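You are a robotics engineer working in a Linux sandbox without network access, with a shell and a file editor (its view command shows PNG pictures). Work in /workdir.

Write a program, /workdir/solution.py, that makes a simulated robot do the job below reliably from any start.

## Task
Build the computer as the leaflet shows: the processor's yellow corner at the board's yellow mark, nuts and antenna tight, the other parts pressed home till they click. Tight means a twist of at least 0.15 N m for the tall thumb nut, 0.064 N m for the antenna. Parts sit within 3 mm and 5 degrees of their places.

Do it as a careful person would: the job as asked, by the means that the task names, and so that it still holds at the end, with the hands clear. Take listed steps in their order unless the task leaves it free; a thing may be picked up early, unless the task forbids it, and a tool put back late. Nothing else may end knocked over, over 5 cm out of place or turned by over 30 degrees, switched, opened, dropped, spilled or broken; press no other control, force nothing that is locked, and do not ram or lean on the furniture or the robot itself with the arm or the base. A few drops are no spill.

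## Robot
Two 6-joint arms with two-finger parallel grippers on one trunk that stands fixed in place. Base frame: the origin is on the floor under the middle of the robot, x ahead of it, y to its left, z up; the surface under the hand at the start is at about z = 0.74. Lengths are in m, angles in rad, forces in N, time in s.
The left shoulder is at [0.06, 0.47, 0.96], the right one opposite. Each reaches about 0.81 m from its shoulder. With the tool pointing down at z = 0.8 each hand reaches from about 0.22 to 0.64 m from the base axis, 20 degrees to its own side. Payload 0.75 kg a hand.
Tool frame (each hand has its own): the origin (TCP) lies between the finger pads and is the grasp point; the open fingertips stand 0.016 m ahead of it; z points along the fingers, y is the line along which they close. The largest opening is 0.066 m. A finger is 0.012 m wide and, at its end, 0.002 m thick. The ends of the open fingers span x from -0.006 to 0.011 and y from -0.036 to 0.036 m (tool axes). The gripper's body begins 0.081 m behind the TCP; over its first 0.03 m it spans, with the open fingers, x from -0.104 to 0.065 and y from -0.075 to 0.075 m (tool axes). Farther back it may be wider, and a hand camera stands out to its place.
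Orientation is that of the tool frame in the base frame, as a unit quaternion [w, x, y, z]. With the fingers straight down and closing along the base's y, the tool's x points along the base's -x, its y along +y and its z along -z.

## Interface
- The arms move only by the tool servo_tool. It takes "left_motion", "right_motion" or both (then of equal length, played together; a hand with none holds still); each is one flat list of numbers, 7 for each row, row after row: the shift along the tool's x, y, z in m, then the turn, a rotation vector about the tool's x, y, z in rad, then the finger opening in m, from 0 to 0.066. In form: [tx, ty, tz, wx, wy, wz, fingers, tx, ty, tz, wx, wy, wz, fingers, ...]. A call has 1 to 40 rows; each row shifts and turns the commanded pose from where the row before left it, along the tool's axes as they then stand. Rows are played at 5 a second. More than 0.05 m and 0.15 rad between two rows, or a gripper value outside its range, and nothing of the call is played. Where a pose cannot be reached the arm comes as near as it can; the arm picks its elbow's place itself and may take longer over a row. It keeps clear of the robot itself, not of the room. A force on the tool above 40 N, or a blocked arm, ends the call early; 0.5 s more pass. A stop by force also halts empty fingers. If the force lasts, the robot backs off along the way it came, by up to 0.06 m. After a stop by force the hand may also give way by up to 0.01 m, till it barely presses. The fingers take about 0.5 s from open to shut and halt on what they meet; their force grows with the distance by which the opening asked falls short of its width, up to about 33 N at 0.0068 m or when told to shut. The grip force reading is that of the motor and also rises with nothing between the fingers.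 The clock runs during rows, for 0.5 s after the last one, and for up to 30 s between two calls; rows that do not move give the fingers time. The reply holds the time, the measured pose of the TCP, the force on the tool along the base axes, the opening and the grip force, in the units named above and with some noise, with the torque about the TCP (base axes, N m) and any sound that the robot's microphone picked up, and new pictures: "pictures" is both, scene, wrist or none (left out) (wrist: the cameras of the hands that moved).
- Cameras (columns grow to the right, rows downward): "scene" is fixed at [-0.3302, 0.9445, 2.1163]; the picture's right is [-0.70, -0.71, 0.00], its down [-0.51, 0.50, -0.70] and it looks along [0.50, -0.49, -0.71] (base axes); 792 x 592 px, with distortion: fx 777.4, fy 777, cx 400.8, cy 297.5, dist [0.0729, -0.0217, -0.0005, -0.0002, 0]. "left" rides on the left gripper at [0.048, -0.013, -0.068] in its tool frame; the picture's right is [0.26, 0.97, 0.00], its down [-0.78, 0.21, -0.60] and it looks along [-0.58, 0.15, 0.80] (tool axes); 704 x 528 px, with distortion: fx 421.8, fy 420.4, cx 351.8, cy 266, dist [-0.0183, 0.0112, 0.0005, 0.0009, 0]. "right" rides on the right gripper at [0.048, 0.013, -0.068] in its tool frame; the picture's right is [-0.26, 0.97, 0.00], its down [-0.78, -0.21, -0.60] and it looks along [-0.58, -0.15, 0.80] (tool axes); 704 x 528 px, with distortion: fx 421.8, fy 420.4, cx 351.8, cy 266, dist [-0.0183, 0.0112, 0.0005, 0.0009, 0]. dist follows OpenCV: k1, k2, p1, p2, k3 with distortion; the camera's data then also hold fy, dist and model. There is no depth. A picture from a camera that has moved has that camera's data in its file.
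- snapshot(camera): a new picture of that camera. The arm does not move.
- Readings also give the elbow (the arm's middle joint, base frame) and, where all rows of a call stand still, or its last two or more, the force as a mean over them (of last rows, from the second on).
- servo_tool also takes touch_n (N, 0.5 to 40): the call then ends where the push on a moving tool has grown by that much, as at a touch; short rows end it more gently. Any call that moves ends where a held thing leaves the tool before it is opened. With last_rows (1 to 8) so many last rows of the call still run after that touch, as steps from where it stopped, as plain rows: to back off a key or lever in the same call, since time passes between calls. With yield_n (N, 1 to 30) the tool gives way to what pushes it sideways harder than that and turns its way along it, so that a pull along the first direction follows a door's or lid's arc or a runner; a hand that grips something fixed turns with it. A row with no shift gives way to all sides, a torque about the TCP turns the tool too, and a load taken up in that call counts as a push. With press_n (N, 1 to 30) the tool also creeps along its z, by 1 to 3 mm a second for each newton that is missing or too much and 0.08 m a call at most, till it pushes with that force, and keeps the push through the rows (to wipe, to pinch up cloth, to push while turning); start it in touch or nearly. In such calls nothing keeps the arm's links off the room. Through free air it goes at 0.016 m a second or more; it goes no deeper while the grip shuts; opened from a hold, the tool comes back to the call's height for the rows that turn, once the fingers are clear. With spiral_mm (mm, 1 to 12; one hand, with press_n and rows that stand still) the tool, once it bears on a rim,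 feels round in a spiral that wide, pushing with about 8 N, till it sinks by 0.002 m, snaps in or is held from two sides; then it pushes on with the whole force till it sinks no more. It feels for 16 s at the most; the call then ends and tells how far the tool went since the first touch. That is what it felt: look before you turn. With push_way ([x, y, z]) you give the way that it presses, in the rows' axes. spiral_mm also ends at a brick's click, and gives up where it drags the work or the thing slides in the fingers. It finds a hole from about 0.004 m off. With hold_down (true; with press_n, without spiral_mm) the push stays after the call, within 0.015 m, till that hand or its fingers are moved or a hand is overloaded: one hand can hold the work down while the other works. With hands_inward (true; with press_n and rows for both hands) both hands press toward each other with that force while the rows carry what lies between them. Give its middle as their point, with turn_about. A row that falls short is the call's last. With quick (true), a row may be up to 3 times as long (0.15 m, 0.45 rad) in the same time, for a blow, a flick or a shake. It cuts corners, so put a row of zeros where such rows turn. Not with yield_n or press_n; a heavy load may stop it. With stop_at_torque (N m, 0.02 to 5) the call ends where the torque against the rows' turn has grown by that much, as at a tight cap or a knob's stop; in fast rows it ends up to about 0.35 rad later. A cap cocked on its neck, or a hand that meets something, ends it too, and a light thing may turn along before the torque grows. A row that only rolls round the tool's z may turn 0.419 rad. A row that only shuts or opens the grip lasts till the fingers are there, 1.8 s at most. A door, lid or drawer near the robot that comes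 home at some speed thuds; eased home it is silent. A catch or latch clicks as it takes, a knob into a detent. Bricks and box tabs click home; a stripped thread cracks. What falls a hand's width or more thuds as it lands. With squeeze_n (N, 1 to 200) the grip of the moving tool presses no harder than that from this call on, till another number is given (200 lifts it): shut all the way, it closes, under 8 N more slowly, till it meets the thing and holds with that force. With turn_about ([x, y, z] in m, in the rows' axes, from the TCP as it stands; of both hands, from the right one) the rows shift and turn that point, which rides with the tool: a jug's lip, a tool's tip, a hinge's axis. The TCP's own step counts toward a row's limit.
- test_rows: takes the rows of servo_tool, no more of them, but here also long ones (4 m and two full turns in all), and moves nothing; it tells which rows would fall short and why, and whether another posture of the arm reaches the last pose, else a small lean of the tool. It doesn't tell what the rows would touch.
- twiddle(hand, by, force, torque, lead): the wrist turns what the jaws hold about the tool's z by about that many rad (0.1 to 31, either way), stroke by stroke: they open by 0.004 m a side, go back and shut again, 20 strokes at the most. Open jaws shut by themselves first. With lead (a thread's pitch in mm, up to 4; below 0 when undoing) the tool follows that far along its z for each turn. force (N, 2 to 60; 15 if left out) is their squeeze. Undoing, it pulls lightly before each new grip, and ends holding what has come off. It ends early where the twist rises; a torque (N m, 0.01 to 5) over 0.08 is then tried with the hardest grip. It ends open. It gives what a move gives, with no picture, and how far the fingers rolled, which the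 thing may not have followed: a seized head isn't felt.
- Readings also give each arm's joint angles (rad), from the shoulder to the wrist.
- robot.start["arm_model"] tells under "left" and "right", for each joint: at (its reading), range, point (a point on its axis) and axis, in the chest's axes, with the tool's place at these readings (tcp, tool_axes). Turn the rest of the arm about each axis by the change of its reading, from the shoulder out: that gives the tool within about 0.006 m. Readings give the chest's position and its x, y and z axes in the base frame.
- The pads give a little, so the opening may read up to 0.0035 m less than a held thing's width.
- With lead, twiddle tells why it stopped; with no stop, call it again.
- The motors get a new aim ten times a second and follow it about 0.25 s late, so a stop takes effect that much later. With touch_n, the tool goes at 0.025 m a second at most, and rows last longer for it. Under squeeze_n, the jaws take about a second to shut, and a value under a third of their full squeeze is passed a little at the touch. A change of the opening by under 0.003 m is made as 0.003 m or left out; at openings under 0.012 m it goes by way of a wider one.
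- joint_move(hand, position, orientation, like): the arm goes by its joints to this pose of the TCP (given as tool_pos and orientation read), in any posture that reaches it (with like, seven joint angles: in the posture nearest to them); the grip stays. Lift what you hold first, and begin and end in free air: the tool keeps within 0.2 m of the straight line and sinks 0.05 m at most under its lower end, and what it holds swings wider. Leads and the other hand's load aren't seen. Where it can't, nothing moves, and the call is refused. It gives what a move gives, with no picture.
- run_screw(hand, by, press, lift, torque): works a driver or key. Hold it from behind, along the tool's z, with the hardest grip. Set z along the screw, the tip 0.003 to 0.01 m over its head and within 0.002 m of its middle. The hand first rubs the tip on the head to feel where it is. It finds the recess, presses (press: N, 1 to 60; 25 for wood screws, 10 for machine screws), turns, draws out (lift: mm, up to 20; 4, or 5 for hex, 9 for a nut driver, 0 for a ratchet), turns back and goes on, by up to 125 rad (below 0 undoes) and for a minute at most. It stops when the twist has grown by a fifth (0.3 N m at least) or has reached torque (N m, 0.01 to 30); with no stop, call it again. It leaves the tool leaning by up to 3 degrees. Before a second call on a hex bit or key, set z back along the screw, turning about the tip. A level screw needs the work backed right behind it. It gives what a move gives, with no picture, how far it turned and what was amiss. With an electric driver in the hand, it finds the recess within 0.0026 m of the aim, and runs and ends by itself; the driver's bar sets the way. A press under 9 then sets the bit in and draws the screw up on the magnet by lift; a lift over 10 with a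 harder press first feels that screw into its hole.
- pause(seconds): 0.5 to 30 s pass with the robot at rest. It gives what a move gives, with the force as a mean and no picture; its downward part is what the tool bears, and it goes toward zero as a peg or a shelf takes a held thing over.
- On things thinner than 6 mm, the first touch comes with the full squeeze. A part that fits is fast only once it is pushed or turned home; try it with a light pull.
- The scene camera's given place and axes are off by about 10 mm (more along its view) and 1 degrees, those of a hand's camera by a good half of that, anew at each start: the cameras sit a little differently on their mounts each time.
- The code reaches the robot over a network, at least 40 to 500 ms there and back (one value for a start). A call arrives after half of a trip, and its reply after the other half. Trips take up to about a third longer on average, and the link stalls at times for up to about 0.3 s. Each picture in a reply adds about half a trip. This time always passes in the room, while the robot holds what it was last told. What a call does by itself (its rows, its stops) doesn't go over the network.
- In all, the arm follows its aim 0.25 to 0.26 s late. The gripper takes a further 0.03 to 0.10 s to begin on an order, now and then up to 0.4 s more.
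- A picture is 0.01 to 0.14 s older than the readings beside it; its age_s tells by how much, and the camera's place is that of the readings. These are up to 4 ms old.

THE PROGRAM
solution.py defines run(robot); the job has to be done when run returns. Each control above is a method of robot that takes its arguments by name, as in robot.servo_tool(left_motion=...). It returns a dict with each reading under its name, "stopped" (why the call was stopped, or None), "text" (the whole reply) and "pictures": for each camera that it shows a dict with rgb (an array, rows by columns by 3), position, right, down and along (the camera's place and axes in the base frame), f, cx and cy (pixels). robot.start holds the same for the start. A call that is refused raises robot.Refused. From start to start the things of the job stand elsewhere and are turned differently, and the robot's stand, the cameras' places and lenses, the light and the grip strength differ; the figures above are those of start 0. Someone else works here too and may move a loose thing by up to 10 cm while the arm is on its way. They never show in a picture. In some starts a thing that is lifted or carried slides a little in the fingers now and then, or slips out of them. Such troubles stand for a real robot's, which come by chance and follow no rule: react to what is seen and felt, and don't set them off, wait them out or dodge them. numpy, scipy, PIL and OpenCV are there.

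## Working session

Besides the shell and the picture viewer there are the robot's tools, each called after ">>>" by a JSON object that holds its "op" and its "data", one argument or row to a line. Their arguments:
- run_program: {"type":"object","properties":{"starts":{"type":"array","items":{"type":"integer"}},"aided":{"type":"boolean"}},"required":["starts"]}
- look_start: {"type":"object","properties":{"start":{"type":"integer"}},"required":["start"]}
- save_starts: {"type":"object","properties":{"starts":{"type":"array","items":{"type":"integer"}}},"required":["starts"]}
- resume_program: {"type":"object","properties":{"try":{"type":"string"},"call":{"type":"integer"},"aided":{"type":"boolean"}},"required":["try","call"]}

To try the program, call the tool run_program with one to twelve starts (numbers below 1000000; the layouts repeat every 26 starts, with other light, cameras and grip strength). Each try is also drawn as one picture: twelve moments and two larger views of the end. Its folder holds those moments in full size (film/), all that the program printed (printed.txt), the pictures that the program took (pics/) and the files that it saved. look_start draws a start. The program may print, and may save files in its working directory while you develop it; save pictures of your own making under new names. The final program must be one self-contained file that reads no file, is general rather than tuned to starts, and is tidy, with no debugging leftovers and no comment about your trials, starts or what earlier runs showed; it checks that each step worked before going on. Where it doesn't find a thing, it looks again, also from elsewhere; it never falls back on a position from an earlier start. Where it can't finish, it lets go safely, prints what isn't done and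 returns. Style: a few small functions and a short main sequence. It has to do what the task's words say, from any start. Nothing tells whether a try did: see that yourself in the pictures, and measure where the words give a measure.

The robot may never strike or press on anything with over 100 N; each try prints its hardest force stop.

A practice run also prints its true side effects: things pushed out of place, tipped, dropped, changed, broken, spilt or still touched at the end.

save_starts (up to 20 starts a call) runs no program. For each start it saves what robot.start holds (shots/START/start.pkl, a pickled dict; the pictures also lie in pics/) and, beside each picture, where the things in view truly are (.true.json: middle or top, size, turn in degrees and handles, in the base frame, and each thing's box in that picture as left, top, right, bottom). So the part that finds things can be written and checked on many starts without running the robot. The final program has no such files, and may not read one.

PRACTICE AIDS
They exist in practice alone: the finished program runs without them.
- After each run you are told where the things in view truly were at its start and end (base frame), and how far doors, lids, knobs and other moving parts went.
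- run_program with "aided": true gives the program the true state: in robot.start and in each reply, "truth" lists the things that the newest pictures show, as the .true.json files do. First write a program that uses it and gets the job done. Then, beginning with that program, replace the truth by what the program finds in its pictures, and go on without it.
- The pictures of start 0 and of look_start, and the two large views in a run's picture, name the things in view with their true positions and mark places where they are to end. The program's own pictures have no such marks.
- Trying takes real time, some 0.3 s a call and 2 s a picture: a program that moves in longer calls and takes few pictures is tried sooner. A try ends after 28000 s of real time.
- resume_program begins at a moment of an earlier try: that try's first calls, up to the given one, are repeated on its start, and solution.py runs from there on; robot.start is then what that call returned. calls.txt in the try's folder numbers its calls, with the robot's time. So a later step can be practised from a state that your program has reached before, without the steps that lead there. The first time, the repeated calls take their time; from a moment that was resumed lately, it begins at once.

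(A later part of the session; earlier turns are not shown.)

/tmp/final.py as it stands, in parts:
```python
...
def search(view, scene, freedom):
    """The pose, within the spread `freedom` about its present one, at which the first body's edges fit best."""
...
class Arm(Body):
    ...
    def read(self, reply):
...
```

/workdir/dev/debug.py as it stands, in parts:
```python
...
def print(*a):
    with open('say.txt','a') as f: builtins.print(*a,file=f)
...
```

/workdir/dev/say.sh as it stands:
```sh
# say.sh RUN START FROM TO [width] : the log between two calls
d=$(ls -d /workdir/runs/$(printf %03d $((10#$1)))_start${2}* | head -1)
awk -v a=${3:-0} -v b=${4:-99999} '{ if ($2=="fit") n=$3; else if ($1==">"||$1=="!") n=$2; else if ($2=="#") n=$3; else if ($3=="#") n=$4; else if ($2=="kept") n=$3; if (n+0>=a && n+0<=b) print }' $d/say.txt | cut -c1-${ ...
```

View /workdir/dev/s.png

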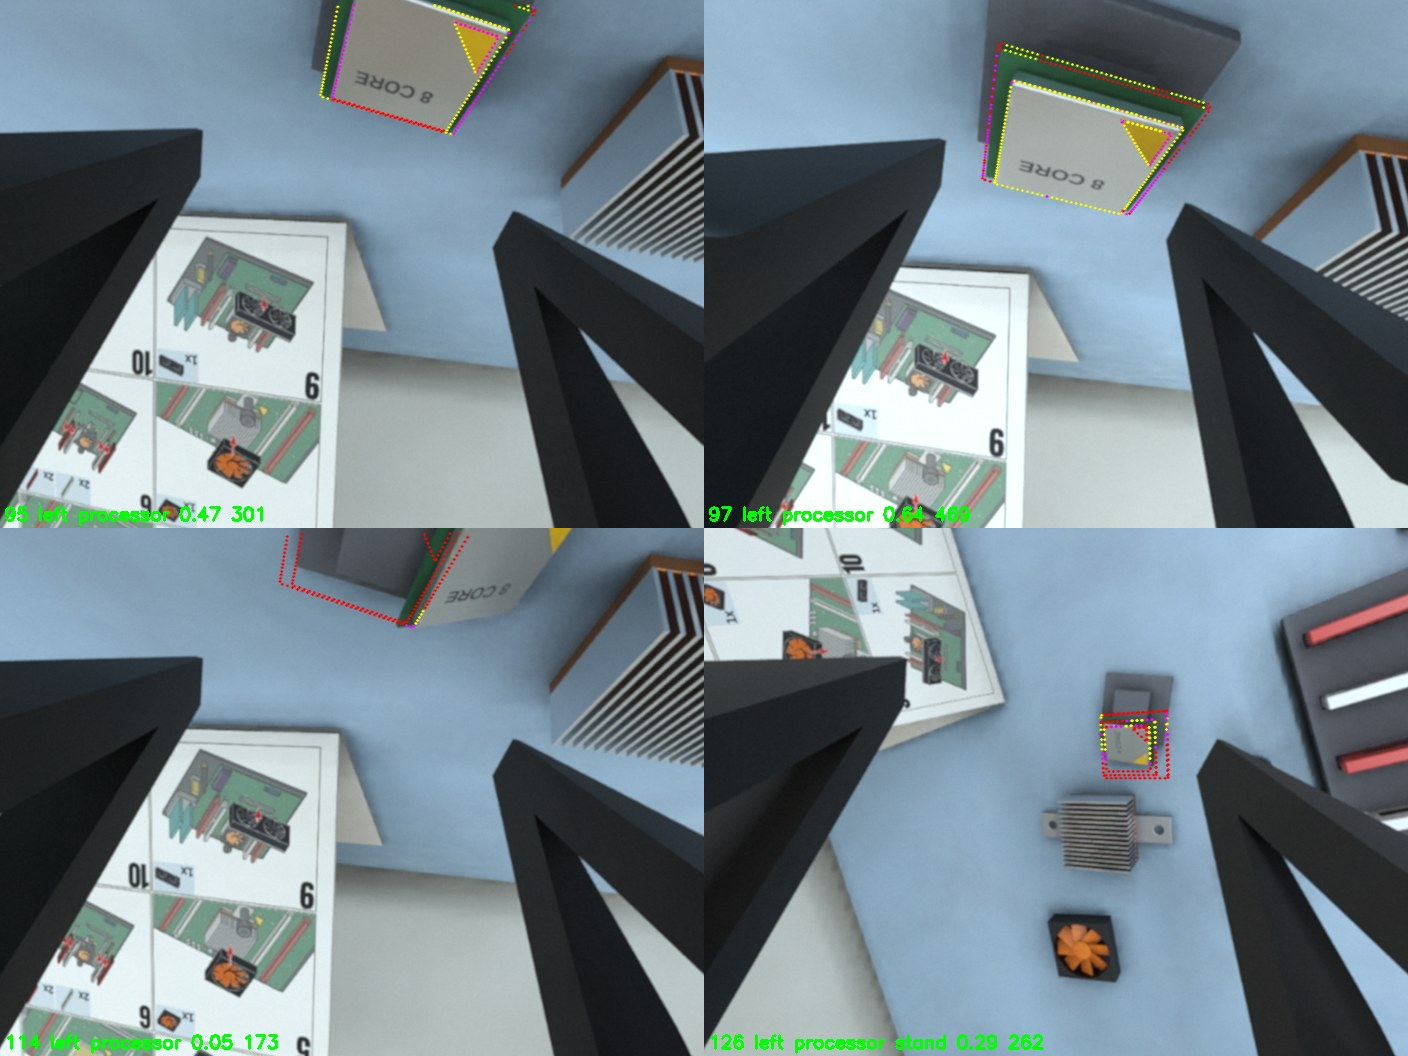

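```bash
cd /workdir && python3 - <<'E'
import glob,re,numpy as np
R=[]
for f in sorted(glob.glob('/workdir/runs/0[345][0-9]_start*/say.txt')):
    L=open(f).read().split('\n');lean=None
    for i,l in enumerate(L):
        if '. plan' in l:
            v=np.array(re.search(r'\[(.*?)\]',l)[1].split(),float);r=np.radians(v[3:]);from scipy.spatial.transform import Rotation as Ro
            G=Ro.from_rotvec(r).as_matrix()@np.diag([-1,1,-1])
        if 'at grip' in l: ag=np.array(re.search(r'\[(.*)\]',l)[1].split(),float)
        if 'on ledge' in l:
            v=np.array(re.search(r'\[(.*)\]',l)[1].split(),float)
            tip=v[:3]+np.cross(np.radians(v[3:]),[3.6,0,17.6])
            print(f[14:26],'lean %2.0f'%np.degrees(np.arccos(-G[2,2])),'y at grip %5.1f ledge %5.1f'%(ag[1],tip[1]),'up %5.1f'%(G@tip)[2],'roll %.1f'%(G@v[3:]@np.cross(G[:,1],[0,0,1])),L[i+1].split('gap')[-1])
E
bash dev/say.sh 052 223 870 935 190 | grep -v " 0.0 0 u" | head -70
```

```text
031_start26/ lean 30 y at grip   0.6 ledge  -0.3 up  -0.9 roll -0.0  32.8
031_start29/ lean 10 y at grip  -0.5 ledge   0.2 up   0.6 roll -0.1  32.8
031_start35/ lean 35 y at grip   0.7 ledge  -0.6 up   3.8 roll -0.3  0.0
031_start35/ lean 35 y at grip  -0.7 ledge   0.3 up  -1.7 roll -0.2  32.6
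031_start38/ lean 15 y at grip  -0.2 ledge   0.2 up   1.8 roll -0.2  32.8
031_start42/ lean 50 y at grip   0.6 ledge   0.2 up   0.2 roll -0.0  33.0
031_start49/ lean 20 y at grip   1.6 ledge   1.5 up  -0.7 roll 0.0  36.0
031_start49/ lean 20 y at grip   0.4 ledge   0.9 up  -0.8 roll -0.2  32.8
032_start27/ lean 25 y at grip  -0.1 ledge   0.3 up   0.2 roll -0.2  32.8
032_start28/ lean 15 y at grip   0.3 ledge  -0.5 up   2.5 roll -0.4  32.8
032_start29/ lean 10 y at grip   0.3 ledge  -0.5 up  -0.6 roll -0.1  32.8
032_start30/ lean 35 y at grip  -1.3 ledge  -0.1 up   0.0 roll -0.1  32.8
032_start31/ lean 20 y at grip   0.2 ledge   1.1 up  -0.2 roll -0.1  32.8
032_start33/ lean 35 y at grip  -0.0 ledge   1.0 up  -0.1 roll -0.4  32.8
032_start34/ lean 35 y at grip  -0.4 ledge  -0.1 up  -0.6 roll -0.1  32.8
032_start39/ lean 30 y at grip   0.2 ledge   0.5 up  -0.8 roll -0.2  32.8
032_start40/ lean 15 y at grip   0.6 ledge  -0.0 up  -0.4 roll -0.1  32.9
032_start41/ lean 25 y at grip   0.0 ledge   0.1 up  -0.2 roll -0.0  32.8
032_start49/ lean 20 y at grip  -0.3 ledge  -0.3 up  -0.5 roll 0.1  32.8
034_start27/ lean 25 y at grip  -0.6 ledge  -0.3 up  -0.0 roll -0.0  32.8
034_start36/ lean 25 y at grip   0.7 ledge  -0.6 up   2.1 roll -0.1  32.6
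034_start36/ lean 20 y at grip   0.3 ledge   0.8 up   0.8 roll -0.1  32.6
034_start41/ lean 25 y at grip  -0.8 ledge  -0.1 up   1.3 roll -0.1  32.8
034_start49/ lean 20 y at grip  -0.0 ledge   0.1 up  -0.0 roll -0.2  32.8
035_start29/ lean 10 y at grip   0.5 ledge   0.4 up  -0.8 roll -0.2  32.8
035_start31/ lean 20 y at grip  -0.6 ledge   0.8 up   0.5 roll -0.0  32.8
035_start33/ lean 35 y at grip  -0.5 ledge  -0.8 up   0.1 roll 0.3  32.8
035_start34/ lean 35 y at grip   0.7 ledge   0.5 up  -0.9 roll -0.5  32.8
035_start34/ lean 25 y at grip   0.1 ledge   1.0 up   2.4 roll 0.1  0.0
035_start34/ lean 25 y at grip   0.2 ledge  -1.0 up  -2.4 roll -0.2  32.8
035_start35/ lean 35 y at grip   0.1 ledge   0.6 up  -0.6 roll -0.2  32.6
035_start38/ lean 15 y at grip   0.3 ledge  -0.2 up  -0.4 roll -0.1  32.8
035_start39/ lean 30 y at grip   1.4 ledge  -0.7 up   2.1 roll 0.0  32.8
035_start40/ lean 30 y at grip  -0.4 ledge  -0.7 up  -0.1 roll -0.1  32.7
035_start46/ lean 20 y at grip   0.1 ledge   0.4 up  -0.5 roll 0.2  32.9
035_start50/ lean 20 y at grip  -0.1 ledge  -0.4 up   1.0 roll -0.3  32.8
035_start67/ lean 25 y at grip   0.4 ledge  -0.6 up   1.5 roll -0.2  32.7
035_start75/ lean 20 y at grip   0.2 ledge   0.3 up  -0.7 roll -0.1  32.8
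043_start78/ lean 30 y at grip   0.3 ledge   1.3 up  -0.2 roll 0.2  32.8
043_start80/ lean 15 y at grip   0.1 ledge  -0.6 up  -0.1 roll 0.0  32.8
043_start82/ lean 35 y at grip   0.5 ledge   0.9 up  -0.4 roll -0.1  38.7
043_start82/ lean 35 y at grip  -0.6 ledge  -0.9 up  -0.3 roll -0.3  32.6
043_start84/ lean 25 y at grip   0.2 ledge   0.1 up  -0.1 roll -0.1  32.8
043_start86/ lean 35 y at grip  -0.5 ledge  -0.1 up   0.6 roll -0.1  32.8
043_start88/ lean 25 y at grip   1.0 ledge  -0.2 up  -0.4 roll -0.2  32.7
043_start89/ lean 15 y at grip   0.0 ledge   0.0 up  -0.4 roll -0.2  32.7
043_start91/ lean 30 y at grip  -0.3 ledge   0.9 up  -1.6 roll 0.0  32.7
043_start92/ lean 15 y at grip   0.4 ledge   0.8 up   0.8 roll -0.1  32.8
043_start94/ lean 50 y at grip  -0.2 ledge  -0.7 up  -0.3 roll -0.4  32.8
043_start96/ lean 20 y at grip   0.3 ledge   0.2 up  -0.5 roll -0.1  32.9
043_start99/ lean 25 y at grip   0.8 ledge  -0.4 up   0.3 roll -0.3  32.6
046_start43/ lean 10 y at grip   0.4 ledge   0.5 up   0.8 roll 0.0  32.9
046_start45/ lean 10 y at grip  -0.4 ledge  -0.2 up  -0.7 roll 0.0  32.6
046_start48/ lean 30 y at grip   0.7 ledge  -0.5 up  -0.4 roll -0.3  32.8
046_start51/ lean 45 y at grip  -0.7 ledge  -1.8 up   1.6 roll -0.6  32.7
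046_start53/ lean 25 y at grip  -0.6 ledge  -0.0 up  -0.8 roll -0.1  32.7
046_start54/ lean 15 y at grip  -0.7 ledge   0.0 up   1.4 roll 0.1  32.6
046_start55/ lean 10 y at grip   0.1 ledge  -0.8 up   1.5 roll -0.2  0.0
046_start55/ lean 10 y at grip   1.1 ledge  -0.2 up  -1.2 roll -0.1  32.7
046_start57/ lean 20 y at grip   0.1 ledge  -0.7 up   0.1 roll -0.4  32.8
046_start58/ lean 25 y at grip  -0.0 ledge  -0.1 up  -0.6 roll -0.3  32.6
046_start61/ lean 35 y at grip   0.5 ledge   0.5 up  -0.3 roll -0.1  32.7
046_start63/ lean 15 y at grip   0.3 ledge  -0.6 up  -0.1 roll -0.3  32.8
046_start64/ lean 15 y at grip  -0.7 ledge  -0.1 up  -1.2 roll 0.0  32.6
052_start208 lean 30 y at grip  -1.1 ledge  -0.1 up  -0.7 roll -0.0  32.8
052_start211 lean 10 y at grip  -0.2 ledge  -0.3 up  -0.6 roll -0.1  32.8
052_start212 lean 35 y at grip  -0.9 ledge  -0.1 up   0.9 roll 0.1  32.6
052_start215 lean 35 y at grip  -0.2 ledge  -0.2 up  -0.2 roll -0.3  32.7
052_start216 lean 35 y at grip  -0.2 ledge  -0.2 up  -1.7 roll -0.3  32.7
052_start218 lean 25 y at grip   0.3 ledge  -1.5 up  -1.0 roll -0.2  32.8
052_start221 lean 30 y at grip   0.1 ledge  -0.9 up   1.6 roll -0.3  0.0
052_start223 lean 25 y at grip   1.2 ledge   0.3 up  -0.0 roll -0.0  32.9
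052_start224 lean 55 y at grip   0.5 ledge   0.1 up   0.7 roll -0.6  32.9
052_start226 lean 25 y at grip  -0.3 ledge  -0.2 up  -0.7 roll -0.2  32.7
052_start228 lean 20 y at grip  -0.0 ledge   0.4 up  -1.1 roll 0.1  32.6
052_start231 lean 20 y at grip   0.0 ledge  -0.3 up  -0.6 roll -0.1  32.8
  ! 882 servo_tool {'stop_at_torque': 0.07} stopped in row 20 (right hand): the torque grew by the amount asked; the commanded pose is now the measured one []
   . stroke 2.639 0.0 0.0127 ('true z 21',)
  ! 891 servo_tool {'stop_at_torque': 0.07} stopped in row 3 (right hand): the torque grew by the amount asked; the commanded pose is now the measured one []
   . stroke 0.285 0.0 0.0127 ('true z 21',)
== kept 894 placed antenna t 1603.8
   . ===== graphics card
   . move card rack 4.1055 [ -0.   -6.9  51.   31.3 -31.3  86. ] -25.0 [ -1.9 -29.9  -0.    0.   -0.  -54. ]
   . right travel [ 0.681 -0.287  0.864] spare 0.007 4
   . fit 896 right card rack 0.65 848 u 2.0 [ 0.6 -0.6 -1.4 -0.3 -0.3 -0.3]
   . fit 896 right card rack 0.68 848 u 1.7 [ 0.6 -0.6 -1.4 -0.4 -0.4 -0.7]
   . fit 896 right sound card 0.98 78 u 1.0 [ 0.2 -0.2 -0.3 -0.3 -0.1 -0.2]
   . fit 898 right card rack 0.67 885 u 1.5 [ 0.3  0.2  0.1  0.1 -0.1 -0. ]
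   . fit 898 right sound card 0.94 156 u 0.8 [-0.1 -0.1 -0.3  0.   0.4  0. ]
   . at grip [ 0.   0.2  0.2  0.1 -0.1  0. ]
shut # 904 p [ 680.5 -285.3  795. ] lag [-1.  5.  1. -3. -1.  2.] F [-0.2 -0.3  3.9] gap 7.4
haul # 905 p [ 683.3 -283.8  794.9] lag [ -0. -34.  16.   0. -14.  12.] F [19.8  1.7 -4.3] gap 7.1
haul # 906 p [ 686.5 -287.5  794.6] lag [  2. -29.   3.  -9.  -1.  28.] F [19.9  2.1 -3.8] gap 7.1
haul # 907 p [ 688.9 -284.4  794.6] lag [ -0. -30.   3. -11.  -0.  30.] F [18.7  2.3 -5. ] gap 7.1
haul # 908 p [ 691.5 -285.7  794.6] lag [ -1. -29.  -1. -14.   0.  34.] F [19.2  3.2 -5.4] gap 7.1
   . fit 912 right card rack 0.69 660 u 2.6 [-0.3  0.8 -1.8 -0.1  0.2  1.5]
   . slid card rack [-0.5  1.1 -1.5 -0.1  0.1  2. ] from home [ -1.2 -28.9  -1.5  -0.    0.2 -52. ]
   . plan [-12.5 -13.4  68.2  46.7 -46.7  80.9] 0.0 [ 0.06  0.99  1.16  1.48  0.58 -1.84] [ 0.98  0.66  1.8   2.02  0.59 -2.43]
   . right travel [ 0.72  -0.327  0.86 ] spare 0.0015 2
   . fit 914 right card rack 0.8 232 u 2.5 [-1.3  1.   1.2  0.2 -0.   0.3]
   . fit 914 right graphics card 0.81 234 u 0.4 [-0.1  0.   0.1 -0.   0.  -0. ]
   . fit 916 right card rack 0.54 620 u 1.4 [ 0.1  0.8  0.1 -0.   0.   0. ]
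   . fit 916 right card rack 0.56 620 u 1.5 [-0.1  0.4  0.2  0.1  0.1  0.2]
   . fit 916 right graphics card 0.59 530 u 1.1 [ 0.1 -0.  -0.2 -0.4  0.2 -0.5]
   . at grip [-0.3  0.1  0.5  0.1  0.   0.3]
shut # 923 p [ 721.4 -325.9  811.6] lag [-1.  4.  3.  6. -0. -2.] F [-9.7 -2.1  3.8] gap 26.7
haul # 924 p [ 720.1 -326.2  812.1] lag [ -1. -46.   6.  -5.   3.   9.] F [ 17.7   1.9 -11.3] gap 26.7
haul # 925 p [ 719.6 -326.4  817.4] lag [ -1. -53.   4.   5.   4.   6.] F [ 18.7   1.6 -13.5] gap 26.7
haul # 926 p [ 720.4 -325.9  821.2] lag [ -1. -55.   0.  14.   3.   5.] F [  6.7   0.7 -11.9] gap 26.7
haul # 927 p [ 721.8 -325.9  837.4] lag [  0. -53.   1.   0.   2.  11.] F [ 19.5   0.3 -12.7] gap 26.7
haul # 928 p [ 721.5 -326.4  847.7] lag [  1. -51.  -4. -13.   6.  25.] F [ 18.7   1.5 -12.3] gap 26.7
== kept 928 picked graphics card t 1652.2
   . right travel [0.29  0.049 0.86 ] spare 0.0041 5
  ! 929 servo_tool {} stopped in row 4 (right hand): the force on the tool passed its limit at 40 N (the readings are from after the stop); the commanded pose is now the measured one []
   . right travel [0.29  0.049 0.86 ] spare 0.0041 5
  ! 931 servo_tool {} stopped in row 23 (right hand): the held thing left the tool; the commanded pose is now the measured one ['heard: thud, thud']
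931 mishap I have lost the graphics card
== kept 931 mishap  t 1668.3
  ! 932 servo_tool {} None ['heard: thud, thud']
```

```bash
cd /workdir && wc -l src/* && cat src/f_* src/g_*
```

```text
   81 src/a_geometry.py
   84 src/b_solids.py
  136 src/c_parts.py
  236 src/d_vision.py
  101 src/e_belief.py
  201 src/f_arms.py
  123 src/g_moves.py
  154 src/h_desk.py
  132 src/i_finding.py
  220 src/j_taking.py
  156 src/k_fitting.py
   98 src/l_main.py
 1722 total


# ---------------------------------------------------------------- the arms

UPPER, FORE, PALM = np.array([0.05955, 0, 0.3]), 0.3, 0.1997
LIMITS = np.array([[-2.9, -1.7, 0.52, -2.9, 0.25, -2.98], [2.9, 1.21, 2.9, 2.9, 2.14, 2.98]])
LAG = np.array([[-0.7, -26, -1.5, -1, -0.5, 0], [0.7, 5, 1.5, 1, 0.5, 0]]) * 1e-3
STIFFNESS = np.array([280, 220, 450, 23, 107, 15])
MOUNT = spread(np.array([4.5, 4.5, 8]), 0.5)
OPEN, EMPTY = 0.066, 0.0005


def links(shoulder, q):
    """The tool's pose, and a point and the axis of each joint."""
    R, p, points, axes = np.eye(3), shoulder, [], []
    for axis, angle, reach in zip((Z, Y, Y, X, Y, X), q - (0, 0, np.pi / 2, 0, 0, 0), (0 * X, UPPER, FORE * X, 0 * X, 0 * X, PALM * X)):
        points.append(p)
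        axes.append(R @ axis)
        R = R @ rot(axis * angle)
        p = p + R @ reach
    return pose(R @ rot(Y * np.pi / 2), p), np.array(points), np.array(axes)


def joints(shoulder, T):
    """The joint angles for a pose of the tool; those of the stretched arm where it is too far."""
    w, upper = T[:3, 3] - PALM * T[:3, 2] - shoulder, norm(UPPER)
    bend = np.arccos(np.clip((w @ w - upper ** 2 - FORE ** 2) / (2 * upper * FORE), -1, 1))
    lean = np.arctan2(norm(w[:2]), w[2]) - np.arctan2(FORE * np.sin(bend), upper + FORE * np.cos(bend))
    waist, crook = np.arctan2(w[1], w[0]), np.arctan2(UPPER[0], UPPER[2])
    M = (rot(Z * waist) @ rot(Y * (lean + bend - np.pi / 2))).T @ T[:3, :3] @ rot(-Y * np.pi / 2)
    return np.array([waist, lean - crook, bend + crook, np.arctan2(M[1, 0], -M[2, 0]), np.arccos(np.clip(M[0, 0], -1, 1)),
                     np.arctan2(M[0, 1], M[0, 2])])


def pointing(heading, tilt=0.0):
    """A tool that points down, leaning by `tilt` toward `heading`, with its camera on the side away from there."""
    return turn(Z, heading) @ turn(Y, np.pi - tilt)


def camera_pose(picture):
    axes = np.array([picture["right"], picture["down"], picture["along"]]).T
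    return pose(Rotation.from_matrix(axes).as_matrix(), picture["position"])


class Arm(Body):
    """`q` are the joint readings, `errors` what they are off by, and `lag` how far the command is ahead of them."""

    def __init__(self, world, side):
        self.stand = Body(world, side)
        self.stand.put(None, np.eye(4), spread(1.5, 0.02))
        super().__init__(world, side, hand(OPEN))
        start, self.sign = world.robot.start, 1 if side == "left" else -1
        self.shoulder = np.add(start["chest position"], start["arm_model"][side]["point"][1])
        self.errors, self.lag, self.q, self.gap, self.grip = np.zeros(6), LAG.mean(0), None, OPEN, OPEN
        self.put(self.stand, np.eye(4), np.diag([1, 1, 1, 3.5, 2.5, 3.5]) * DEG)
        self.read(start)
        self.camera = Body(world, side)
        self.camera.put(self, inv(self.pose()) @ camera_pose(start["pictures"][side]), MOUNT)

    def read(self, reply):
        q = np.array(reply[self.name + "_joint angles"])[[0, 1, 3, 4, 5, 6]] * np.where([1, 0, 0, 1, 0, 1], -self.sign, 1)
        T = links(self.shoulder, q)[0]
        q = q + np.linalg.pinv(self.rates(q)[:3]) @ apply(inv(T), reply[self.name + "_tool_pos"])
        if self.q is not None:
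            self.loosen(np.eye(6) * 0.05 * DEG * np.sqrt(np.abs(q - self.q).max()))
            self.lag = self.lag + self.q - q
        self.q, self.force = q, np.array(reply[self.name + "_ft_force"])
        if abs(reply[self.name + "_finger_gap"] - self.gap) > 0.15 * MM:
            self.gap = reply[self.name + "_finger_gap"]
            self.shape = Shape(hand(self.gap))

    def rates(self, q):
        """The tool's twist, in its own axes, for a turn of each joint."""
        T, points, axes = links(self.shoulder, q)
        return np.c_[np.cross(axes, T[:3, 3] - points) @ T[:3, :3], axes @ T[:3, :3]].T

    def pose(self, q=None):
        return self.stand.local @ links(self.shoulder, (self.q if q is None else q) + self.errors)[0]

    def jacobian(self):
        J = adjoint(inv(self.pose()) @ self.stand.local) @ self.stand.jacobian()
        J[:, self.slots] = self.rates(self.q + self.errors)
        return J

    def correct(self, change):
        self.errors = self.errors + change

    def angles(self, T):
        return joints(self.shoulder, inv(self.stand.local) @ T) - self.errors

    def reaches(self, T, spare=0.0):
        q = self.angles(T)
        return bool(np.all((q > LIMITS[0] + spare) & (q < LIMITS[1] - spare)))

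    def must_reach(self, T):
        if not self.reaches(T, -0.06):
            raise Failed("the " + self.name + " arm does not reach its aim")

    def at(self, T, distance, angle):
        step = twist_of(inv(self.pose()) @ T)
        return norm(step[:3]) < distance and norm(step[3:]) < angle

    def play(self, path=(), rest=0, wiggle=0.0, touching=False, **options):
        """Commands the joint angles of a path one after another, then stands still for `rest` rows.

        The robot leaves out tiny changes of its aim; a wiggle of the wrist makes it take them up.
        """
        aims, q = [self.q + self.lag, *path], self.q
        if wiggle:
            aims += [aims[-1] + np.eye(6)[5] * wiggle, aims[-1]]
        poses = [links(self.shoulder, aim)[0] for aim in aims]
        steps = [twist_of(inv(a) @ b) for a, b in zip(poses, poses[1:])] + [np.zeros(6)] * rest
        for aim in aims:
            q = np.clip(q, aim - LAG[1], aim - LAG[0])
        for first in range(0, len(steps), 40):
            rows = [float(v) for step in steps[first:first + 40] for v in (*step, self.grip)]
            reply = self.world.call("servo_tool", **{self.name + "_motion": rows}, **options)
            reply["stopped"] = reply["stopped"] or "out of reach" in reply["text"]
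            if reply["stopped"]:
                self.lag = np.zeros(6)
                return reply
        self.lag = aims[-1] - (self.q if touching or not len(path) else q)
        return reply

    def rows_to(self, stops, pace=0.04, load=0.0):
        """The commands that lead through stops (joint angles), each joint ahead by what its friction and load cost."""
        path, q, aim = [], self.q, self.q + self.lag
        for stop in stops:
            lag = np.where(np.abs(stop - q) < 0.001, np.clip(aim - q, *LAG), np.where(stop > q, LAG[1], LAG[0]))
            goal = np.clip(stop + load + lag, *LIMITS)
            poses = [links(self.shoulder, aim + (goal - aim) * k / 8)[0] for k in range(9)]
            longest = max(np.max(norm(twist_of(inv(a) @ b).reshape(2, 3), axis=1) / (pace, 0.135)) for a, b in zip(poses, poses[1:]))
            path += list(np.linspace(aim, goal, int(8 * longest) + 2)[1:])
            q, aim = stop, goal
        return path

    def line(self, target, spacing):
        T = self.pose()
        step = twist_of(inv(T) @ target)
        count = int(max(norm(step[:3]), norm(step[3:]) / 7) / spacing) + 1
        return [self.angles(moved(T, step * k / count)) for k in range(1, count + 1)]

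    def glide(self, target, pace=0.012):
        """Moves the tool along a straight line."""
        if self.play(self.rows_to(self.line(target, pace), 1.5 * pace))["stopped"]:
            raise Failed("something has stopped the " + self.name + " hand")

    def haul(self, target, spacing):
        """Takes a load along a straight line; the command runs ahead by as much as the arm has fallen behind."""
        load = np.zeros(6)
        for stop in self.line(target, spacing):
            for _ in range(4):
                if self.play(self.rows_to([stop], 0.005, load), rest=1, touching=True)["stopped"] or self.gap < EMPTY:
                    return
                load += stop - self.q
                st("haul", self)
                if self.at(self.pose(stop), 0.005, 0.06):
                    break

    def bear(self, target, force=0.0, point=(0, 0, 0), pace=3 * MM, **options):
        """Heads for a pose against whatever is in the way, pushing down on `point` (tool axes) with a further force."""
        push = -force * self.pose()[2, :3]
        load = self.rates(self.q).T @ np.r_[push, np.cross(point, push)] / STIFFNESS
        self.loosen(np.eye(6) * 0.03 * DEG)
        return self.play(self.rows_to([self.angles(target)], pace, load), rest=3, touching=True, **options)

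    def feel_about(self, width):
        """Presses down and feels round for a way in. That shifts the command, which is then set back to where the arm is."""
        reply = self.play(rest=10, press_n=9, spiral_mm=width, push_way=[float(v) for v in -self.pose()[2, :3]])
        position, orientation, like = [reply[self.name + key] for key in ("_tool_pos", "_orientation", "_joint angles")]
        self.world.call("joint_move", hand=self.name, position=position, orientation=orientation, like=like)
        self.lag = np.zeros(6)

    def steer(self, target, point=(0, 0, 0), within=0.5 * MM, slack=1.5 * MM, tries=4):
        """Brings `point` (tool axes) to its place at the target pose, level `within` and in height within `slack`."""
        self.must_reach(target)
        if not self.at(target, 0.015, 0.2):
            self.glide(target, 0.006)
        for _ in range(tries):
            T = self.pose()
            there = apply(T, point)
            weigh = np.diag(1 / np.r_[within, within, slack, [0.8 * DEG, 0.8 * DEG, 0.6 * DEG]])
            error = weigh @ np.r_[apply(target, point) - there, rotvec(target @ inv(T))]
            DEBUG_STEER(self, error / np.diag(weigh))
            if norm(error) < 1.2:
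                return True
            J = weigh @ adjoint(shift(*-there) @ T) @ self.rates(self.q + self.errors)
            change = np.linalg.lstsq(J * (1, 0, 1, 1, 1, 1), error, rcond=1e-6)[0]
            if norm(J @ change - error) > 0.7:
                change = np.linalg.lstsq(J, error, rcond=1e-6)[0]
            self.play(self.rows_to([self.q + change * (0.6 if norm(error) < 3 else 0.9)]), wiggle=0.04)
        return False

    def roll(self, angle, step=0.4, **options):
        """Turns the last joint alone to that angle."""
        aim = self.q + self.lag
        return self.play(np.linspace(aim, np.r_[aim[:5], angle], int(abs(angle - aim[5]) / step) + 2)[1:], **options)

    def fingers(self, gap, **options):
        self.grip = float(np.clip(gap, 0, OPEN))
        return self.play(rest=3, **options)


# ---------------------------------------------------------------- getting about

def outline(shape, spacing=9 * MM):
    """Points along a shape's edges, no two of them in the same small cell."""
    count = np.int32(norm(shape.edges[:, 1] - shape.edges[:, 0], axis=1) / spacing) + 2
    points = np.concatenate([np.linspace(a, b, n) for (a, b), n in zip(shape.edges, count)])
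    return points[np.unique(np.round(points / (spacing / 2)), axis=0, return_index=True)[1]]


def bulk(arm, q, count=14):
    """Points on the line from the elbow by the wrist to the hand."""
    T, points, _ = links(arm.shoulder, q + arm.errors)
    return np.r_[np.linspace(points[2], points[4], count), np.linspace(points[4], apply(T, (0, 0, -0.1)), 4)]


class Clearance:
    """Tells how much room an arm's hand, and what it holds, would have at other joint angles."""

    def __init__(self, arm, without=(), gap=None):
        self.arm, self.other = arm, arm.world.other(arm)
        self.shape = arm.whole() if gap is None else Shape(hand(gap))
        self.points = outline(self.shape)
        self.scene = arm.world.scene([*arm.family(), *without])

    def __call__(self, q):
        T = self.arm.pose(q)
        points = apply(T, self.points)
        own, other = bulk(self.arm, q), bulk(self.other, self.other.q)
        hands = np.r_[self.shape.distance(apply(inv(T), other)), self.other.shape.distance(apply(inv(self.other.pose()), own))]
        over_table = apply(inv(self.arm.world.top.pose()), points)[:, 2].min() - TABLE_Z
        least = min(over_table, norm(own[:, None] - other, axis=2).min() - 0.11, hands.min() - 0.03, 0.04)
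        for shape, place in self.scene:
            mine = apply(inv(place), points)
            near = np.all((mine > shape.low - least) & (mine < shape.high + least), 1) if least > 0 else ()
            if np.any(near):
                least = min(least, shape.distance(mine[near]).min(), self.shape.distance(apply(inv(T) @ place, shape.corners)).min())
        return least


def raised(arm, q, height, fold=0.0):
    """Joint angles with the tool at least that high, drawn toward the shoulder as far as that needs, or till the elbow is at `fold`."""
    T = arm.pose(q)
    T[2, 3] = max(T[2, 3], height)
    for _ in range(90):
        if arm.angles(T)[2] > max(fold, min(q[2] - 0.01, 0.75)):
            break
        T[:2, 3] -= 0.01 * (T[:2, 3] - PALM * T[:2, 2] - arm.shoulder[:2])
    return arm.angles(T)


def route(arm, goal, margin=0.033):
    """The lowest way to the joint angles `goal` that leaves room: the room that it has to spare, and its stops."""
    room, start = Clearance(arm), arm.q
    ends, routes = (room(start), room(goal)), []
    for fold, height in itertools.product((0, 1.9), np.r_[0, np.arange(0.86, 1.13, 0.04)]):
        stops, spare = [start, raised(arm, start, height, fold), raised(arm, goal, height, fold), goal], []
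        for a, b in zip(stops, stops[1:]):
            for q in np.linspace(a, b, int(np.abs(b - a).max() / 0.06) + 2)[1:]:
                away = [norm(arm.pose(q)[:3, 3] - arm.pose(end)[:3, 3]) for end in (start, goal)]
                spare.append(room(q) - min(margin, *(0.7 * e + 0.2 * d for e, d in zip(ends, away))))
        routes.append((min(spare), [b for a, b in zip(stops, stops[1:]) if norm(b - a) > 1e-4] or [goal]))
        if min(spare) > 0:
            break
    DEBUG_SAY(arm.name, "travel", arm.pose(goal)[:3, 3], "spare", max(r[0] for r in routes), len(routes))
    return max(routes, key=lambda route: route[0])


def travel(arm, target):
    """Goes to a pose in free air: slowly with a load at arm's length, and more slowly again if the arm is stopped on the way."""
    arm.must_reach(target)
    laden = len(arm.family()) > 1 and min(arm.q[2], arm.angles(target)[2]) < 1.15
    for pace in (0.015, 0.008, 0.005) if laden else (0.04, 0.015, 0.008):
        arm.play(arm.rows_to(route(arm, arm.angles(target))[1], pace), rest=1)
        if arm.at(target, 0.03, 0.15):
            return
    raise Failed("the " + arm.name + " arm does not get through")


def park(arm):
    place = shift(0.3, 0.46 * arm.sign, 1.02) @ pointing(0)
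    if norm((place - arm.pose())[:3, 3]) > 0.03:
        travel(arm, place)
        arm.fingers(OPEN)


def viewpoint(arm, point, way, distance, roll=0.0):
    """The tool's pose that shows a point, above the fingers in the picture, from that far along the unit vector `way`."""
    ray = arm.camera.local[:3, :3] @ (0, -0.3, 1) / norm((0, -0.3, 1))
    heading, tilt = np.arctan2(-way[1], -way[0]), np.arccos(way[2])
    R = pointing(heading, tilt)[:3, :3] @ rot(Z * roll) @ rot(np.cross(ray, Z) * np.arccos(ray[2]) / norm(ray[:2]))
    return pose(R, point + way * distance - R @ arm.camera.local[:3, 3])


def direction(heading, elevation):
    return np.array([np.cos(heading) * np.cos(elevation), np.sin(heading) * np.cos(elevation), np.sin(elevation)])


def lookouts(arm, point, distances, elevations):
    """Poses of the tool, within reach and with room round them, whose camera shows a point."""
    room, home = Clearance(arm), np.arctan2(*(arm.shoulder - point)[1::-1])
    for distance, elevation, swing, roll in itertools.product(distances, elevations, (0, 30, -30, 60, -60), (0, 80, -80)):
        T = viewpoint(arm, point, direction(home + swing * DEG, elevation * DEG), distance, roll * DEG)
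        if T[0, 3] > 0.2 and arm.reaches(T, 0.12) and room(arm.angles(T)) > 0.035:
            yield T


def watch(arm, body, place, skip=0):
    """Brings an arm's camera to where it shows much of a body that will be at `place`, and of the board."""
    desk = arm.world
    view, scene = copy.copy(desk.lenses[arm.camera]), [(body.shape, place)] + desk.scene([body, arm])

    def worth(T):
        view.T = T @ arm.camera.local
        edges = Edges(view, scene + [(arm.shape, T)], 8.0)
        return np.sqrt(abs(np.linalg.det(edges.across.T @ edges.across)))

    poses = sorted(lookouts(arm, place[:3, 3] + Z * 0.01, (0.2, 0.26, 0.32), (30, 39, 48)), key=worth, reverse=True)
    DEBUG_SAY("watch", len(poses))
    for T in np.roll(poses, -skip, 0):
        if route(arm, arm.angles(T))[0] > -0.004:
            return travel(arm, T)
```

```bash
cd /workdir && cat src/j_*
```

```text
# ---------------------------------------------------------------- taking and moving things

TIP, PAD = np.array([3.6, 0, 17.6]) * MM, 7.6 * MM
BENDS = {"graphics card": 0.46, "cooler": 0.1}


def pinch(point, heading, lean):
    """The tool's pose with the lowest corner of its fingertips at a point."""
    return shift(*point) @ shift(z=5 * MM * abs(np.sin(lean))) @ pointing(heading, lean) @ shift(*-TIP)


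def up(T, height):
    return shift(z=height) @ T


def hang(part, parent, doubt):
    part.put(parent, inv(parent.pose()) @ part.pose(), doubt)


def grips(thing, height, at_end=False):
    """The poses of the tool, in a thing's frame, that hold it across its narrow way, with their lean and the width held."""
    for heading in np.arange(0, 360, 90 if thing.turns else 30) * DEG:
        along, across, _ = (thing.section(height) @ rot(Z * heading)).T
        across = across[along < along.min() + 0.02] if at_end else across
        if np.ptp(across) < thing.width + MM:
            point = rot(Z * heading) @ ((along.min() + 7 * MM) * at_end, (across.min() + across.max()) / 2, height)
            for lean in np.arange(-35, 66, 5) * DEG:
                on_axis = shift(z=height + PAD) @ pointing(heading, lean) @ shift(z=PAD - TIP[2])
                yield pinch(point, heading, lean) if thing.turns else on_axis, lean, np.ptp(across)


def seats(part):
    count = part.turns or 12
    return [part.seat @ turn(Z, 2 * np.pi * k / count) for k in range(count)]


def strain(arm, T, lift, bend=0.0):
    """Grows as the arm nears the trunk or the ends of its joints, at a pose or over it. `bend` is kept spare in the elbow."""
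    q = np.array([arm.angles(T), arm.angles(up(T, lift))])
    spare = np.minimum(q - LIMITS[0] - bend * np.eye(6)[2], LIMITS[1] - q).min(0)
    if spare.min() <= 0.02:
        return np.inf
    room = arm.world.trunk.shape.distance(apply(T, arm.shape.corners)).min()
    return np.sum(np.maximum(0, 1 - spare / 0.6) ** 2 + 0.03 / spare) + 0.05 * abs(q[0, 5]) + 25 * max(0, 0.07 - room)


def plan(part):
    """The best grip and seat with which the arm has reach and room at both ends, or None."""
    arm, board, options = part.arm, part.world.board, []
    for grip, lean, _ in grips(part, part.height):
        T = part.pose() @ grip
        cost = strain(arm, T, 0.05, BENDS.get(part.name, 0)) + (lean ** 2 + np.arccos(np.clip(-T[2, 2], -1, 1)) ** 2) / 2
        if cost < np.inf and abs(T[2, 1]) < 0.42 and T[2, 2] < -0.3:
            options += [(cost + strain(arm, board.pose() @ seat @ grip, 0.05), grip, seat) for seat in seats(part)]
    room = options and Clearance(arm, [part], min(OPEN, part.width + 0.012))
    for cost, grip, seat in sorted(options, key=lambda option: option[0]):
        if cost < np.inf and min(room(arm.angles(T @ grip)) for T in (part.pose(), board.pose() @ seat)) > -2 * MM:
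            return grip, seat


def reach_for(thing, grip, gap):
    """Brings the open fingers round a thing, to the pose `grip` in its frame, looking on the way."""
    arm, tip = thing.arm, apply(thing.pose() @ grip, TIP)[2]
    rise = apply(thing.pose(), thing.shape.corners)[:, 2].max() - tip
    arm.grip = OPEN
    travel(arm, up(thing.pose() @ grip, thing.root().summit() - tip + 0.03))
    sight(thing)
    arm.grip = gap
    arm.glide(up(thing.pose() @ grip, rise + 0.008))
    sight(thing)
    arm.steer(up(thing.pose() @ grip, rise + 0.006), TIP, 1.0 * MM, 3 * MM)
    arm.glide(up(thing.pose() @ grip, 1 * MM), 0.006)
    arm.steer(thing.pose() @ grip, TIP, 0.8 * MM, 0.7 * MM)
    DEBUG_SAY("at grip", show(inv(thing.pose() @ grip) @ arm.pose()))
    if not arm.at(thing.pose() @ grip, 4.5 * MM, 0.1):
        raise Failed("the fingers do not get round the " + thing.name)


def shut_on(thing, least, most):
    thing.arm.fingers(0)
    thing.arm.play(rest=2)
    st("shut", thing.arm)
    if not least < thing.arm.gap < most:
        raise Failed("the fingers have missed the " + thing.name)


def pick(part, grip):
    """Takes a part and lifts it. The processor goes by its lid: the fingertips first settle on the ledge round it."""
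    arm, by_lid = part.arm, part is part.world.chip
    reach_for(part, up(grip, 2 * MM * by_lid), opening(part.width))
    if by_lid:
        arm.fingers(part.width + 2.5 * MM)
        st("narrow", arm)
        arm.bear(part.pose() @ grip, 1.5, TIP)
        DEBUG_SAY("on ledge", show(inv(part.pose() @ grip) @ arm.pose()))
    shut_on(part, part.width - 4.5 * MM, part.width + 1.2 * MM)
    held = moved(grip, twist_of(inv(part.pose() @ grip) @ arm.pose()) * (1, 0, not by_lid, 0, 1, 0))
    part.put(arm, inv(held), adjoint(held) @ spread(np.array([1.0, 0.5, 1.0]), np.array([1, 1.5, 1])))
    arm.haul(up(arm.pose(), 0.036), 0.013)


def skewed(grip, angle):
    point = apply(grip, TIP)
    return shift(*point) @ turn(Z, angle) @ shift(*-point) @ grip


def opening(width, skew=0.0):
    return min(OPEN, width + 0.018 + 0.04 * abs(skew))


def way(start, goal):
    return [moved(start, twist_of(inv(start) @ goal) * k / 6) for k in range(1, 7)]


def slide(thing, goal, handle, grip, width, skew=0.0):
    """Draws a thing to a goal by a handle; fingers that come `skew` to the handle turn it as they shut."""
    arm = thing.arm
    reach_for(handle, skewed(grip, skew), opening(width, skew))
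    shut_on(handle, EMPTY, width + 6 * MM)
    hold = inv(thing.pose()) @ handle.pose() @ grip
    arm.haul(goal @ hold, 0.02)
    arm.bear(arm.pose())
    there = arm.pose() @ inv(hold)
    thing.put(thing.world.top, on_table(*there[:2, 3], yaw_of(there)), planar(4, 3))
    arm.fingers(width + 0.014)
    arm.glide(up(arm.pose(), thing.summit() - apply(arm.pose(), TIP)[2] + 0.02))
    sight(thing)
    DEBUG_SAY("slid", thing.name, show(inv(goal) @ thing.pose()), "from home", show(inv(thing.home) @ thing.pose()))
    if norm((goal - thing.pose())[:2, 3]) > 0.02:
        raise Failed("the " + thing.name + " has not come along")


def handhold(thing, goal):
    """The best hold for sliding a light thing to a goal, on it or on the nearest card in it: handle, grip, width and skew, or None."""
    arm, options = thing.arm, []
    handle = thing if thing.width < OPEN else thing.family()[-1]
    heights = [handle.height] * 2 + [handle.shape.high[2] - 6 * MM, 0.5 * MM] * isinstance(thing, Part)
    for rank, height in enumerate(heights):
        for grip, lean, width in grips(handle, height, rank > 0):
            there = goal @ inv(thing.pose()) @ handle.pose() @ grip
            cost = 0.3 * rank + lean ** 2 + strain(arm, there, 0.05)
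            for skew in np.array([0, 10, -10, 16, -16, 25, -25]) * DEG if cost < np.inf else ():
                deeper = shift(*np.cross(grip[:3, 1], Z) * abs(skew) * width / 2) @ grip
                T = handle.pose() @ skewed(deeper, skew)
                options.append((cost + strain(arm, T, 0.05) + 6 * skew ** 2, T, there, height, deeper, width, skew))
    for cost, T, there, height, grip, width, skew in sorted(options, key=lambda option: option[0]):
        if cost < np.inf and all(map(arm.reaches, way(T, there))):
            if Clearance(arm, gap=opening(width, skew))(arm.angles(T)) > min(1.5 * MM, height - MM):
                DEBUG_SAY("move", thing.name, cost, show(grip @ turn(Y, np.pi)), skew / DEG, show(inv(thing.home) @ goal))
                return handle, grip, width, skew


def astray(thing, T):
    """How far a pose is from a thing's home; 1 is as far as it may be left."""
    return norm([norm((T - thing.home)[:2, 3]) / 0.045, wrap(yaw_of(T) - yaw_of(thing.home)) / (26 * DEG)], 8)


def slides(thing, goal, but=None):
    """Tells whether a thing gets to a goal without meeting others."""
    least = min(0.008, elbow_room(thing, thing.pose(), but) - 0.002)
    return all(elbow_room(thing, T, but) > least for T in way(thing.pose(), goal))


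def places(thing, xs, ys, angles):
    """Poses round a thing's home, the nearest first."""
    goals = [shift(x, y) @ thing.home @ turn(Z, angle * DEG) for x, y, angle in itertools.product(xs, ys, angles)]
    return sorted(goals, key=lambda T: astray(thing, T))


def bring_near(part):
    """Slides a part, or its rack, to where the arm can take it; with its last part a rack goes back as far as it can."""
    root = part.root()

    def within_reach(T, spare):
        here, found = root.local, True
        for slack in (-5 * DEG, 5 * DEG):
            root.local = shift(spare) @ T @ turn(Z, slack)
            found = found and plan(part)
        root.local = here
        return found

    last = root in part.world.racks and root is not part.world.holder and root.family()[1:] == [part]
    if root is part.world.board or plan(part) and not (last and astray(root, root.pose()) > 1):
        return
    for spare in (0.035, 0.012) if root is part else [0.012]:
        for goal in places(root, np.arange(0, -0.13, -0.02), (0, 0.03 * part.arm.sign), range(-60, 61, 6)):
            hold = slides(root, goal) and within_reach(goal, spare) and handhold(root, goal)
            if hold:
                return slide(root, goal, *hold)


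def handy(desk, T):
    """Tells whether the hands can point straight down at the seats of a board that lies at T."""
    return all(part.arm.angles(up(T @ part.seat, 0.085) @ pointing(0))[2] > 0.72 for part in desk.parts if part.twist or part.name == "heat sink")


def draw_board(desk):
    """Pulls the board near by the rib of its long card slot, along the way for which the holder has to yield least."""
    board, holder, options = desk.board, desk.holder, []
    if handy(desk, shift(-0.012) @ board.pose()):
        return
    asides = [holder.pose()] + [T for T in places(holder, (0, -0.015, 0.015), np.arange(0, -0.15, -0.004), (0, 12, -12)) if slides(holder, T)]
    for y, angle in itertools.product((0, 0.01, 0.02, 0.03), (0, -5, -10, -14)):
        for goal in (shift(x, y) @ board.pose() @ turn(Z, angle * DEG) for x in np.arange(0, -0.3, -0.01)):
            if handy(desk, goal):
                break
        path = way(board.pose(), goal)
        aside = next((T for T in asides if all(apart(board.shape, B, holder.shape, T) > 0.006 for B in path[::-1])), asides[0])
        cost = max(astray(holder, aside), 0.7) + 2 * y - 0.015 * angle + 3 * max(0, 0.4 - goal[0, 3])
        options.append((cost + 9 * (not slides(board, goal, holder)), goal, aside))
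    cost, goal, aside = min(options, key=lambda option: option[0])
    if norm((aside - holder.pose())[:3, 3]) > 0.005:
        hold = handhold(holder, aside)
        if not hold:
            raise Lost(holder, "I cannot get hold of the ")
        slide(holder, aside, *hold)
        park(desk.right)
    slide(board, goal, board, pinch((-0.09, -0.021, (PCB + 1.5) * MM), -np.pi / 2, 0.5), 0.009)
```

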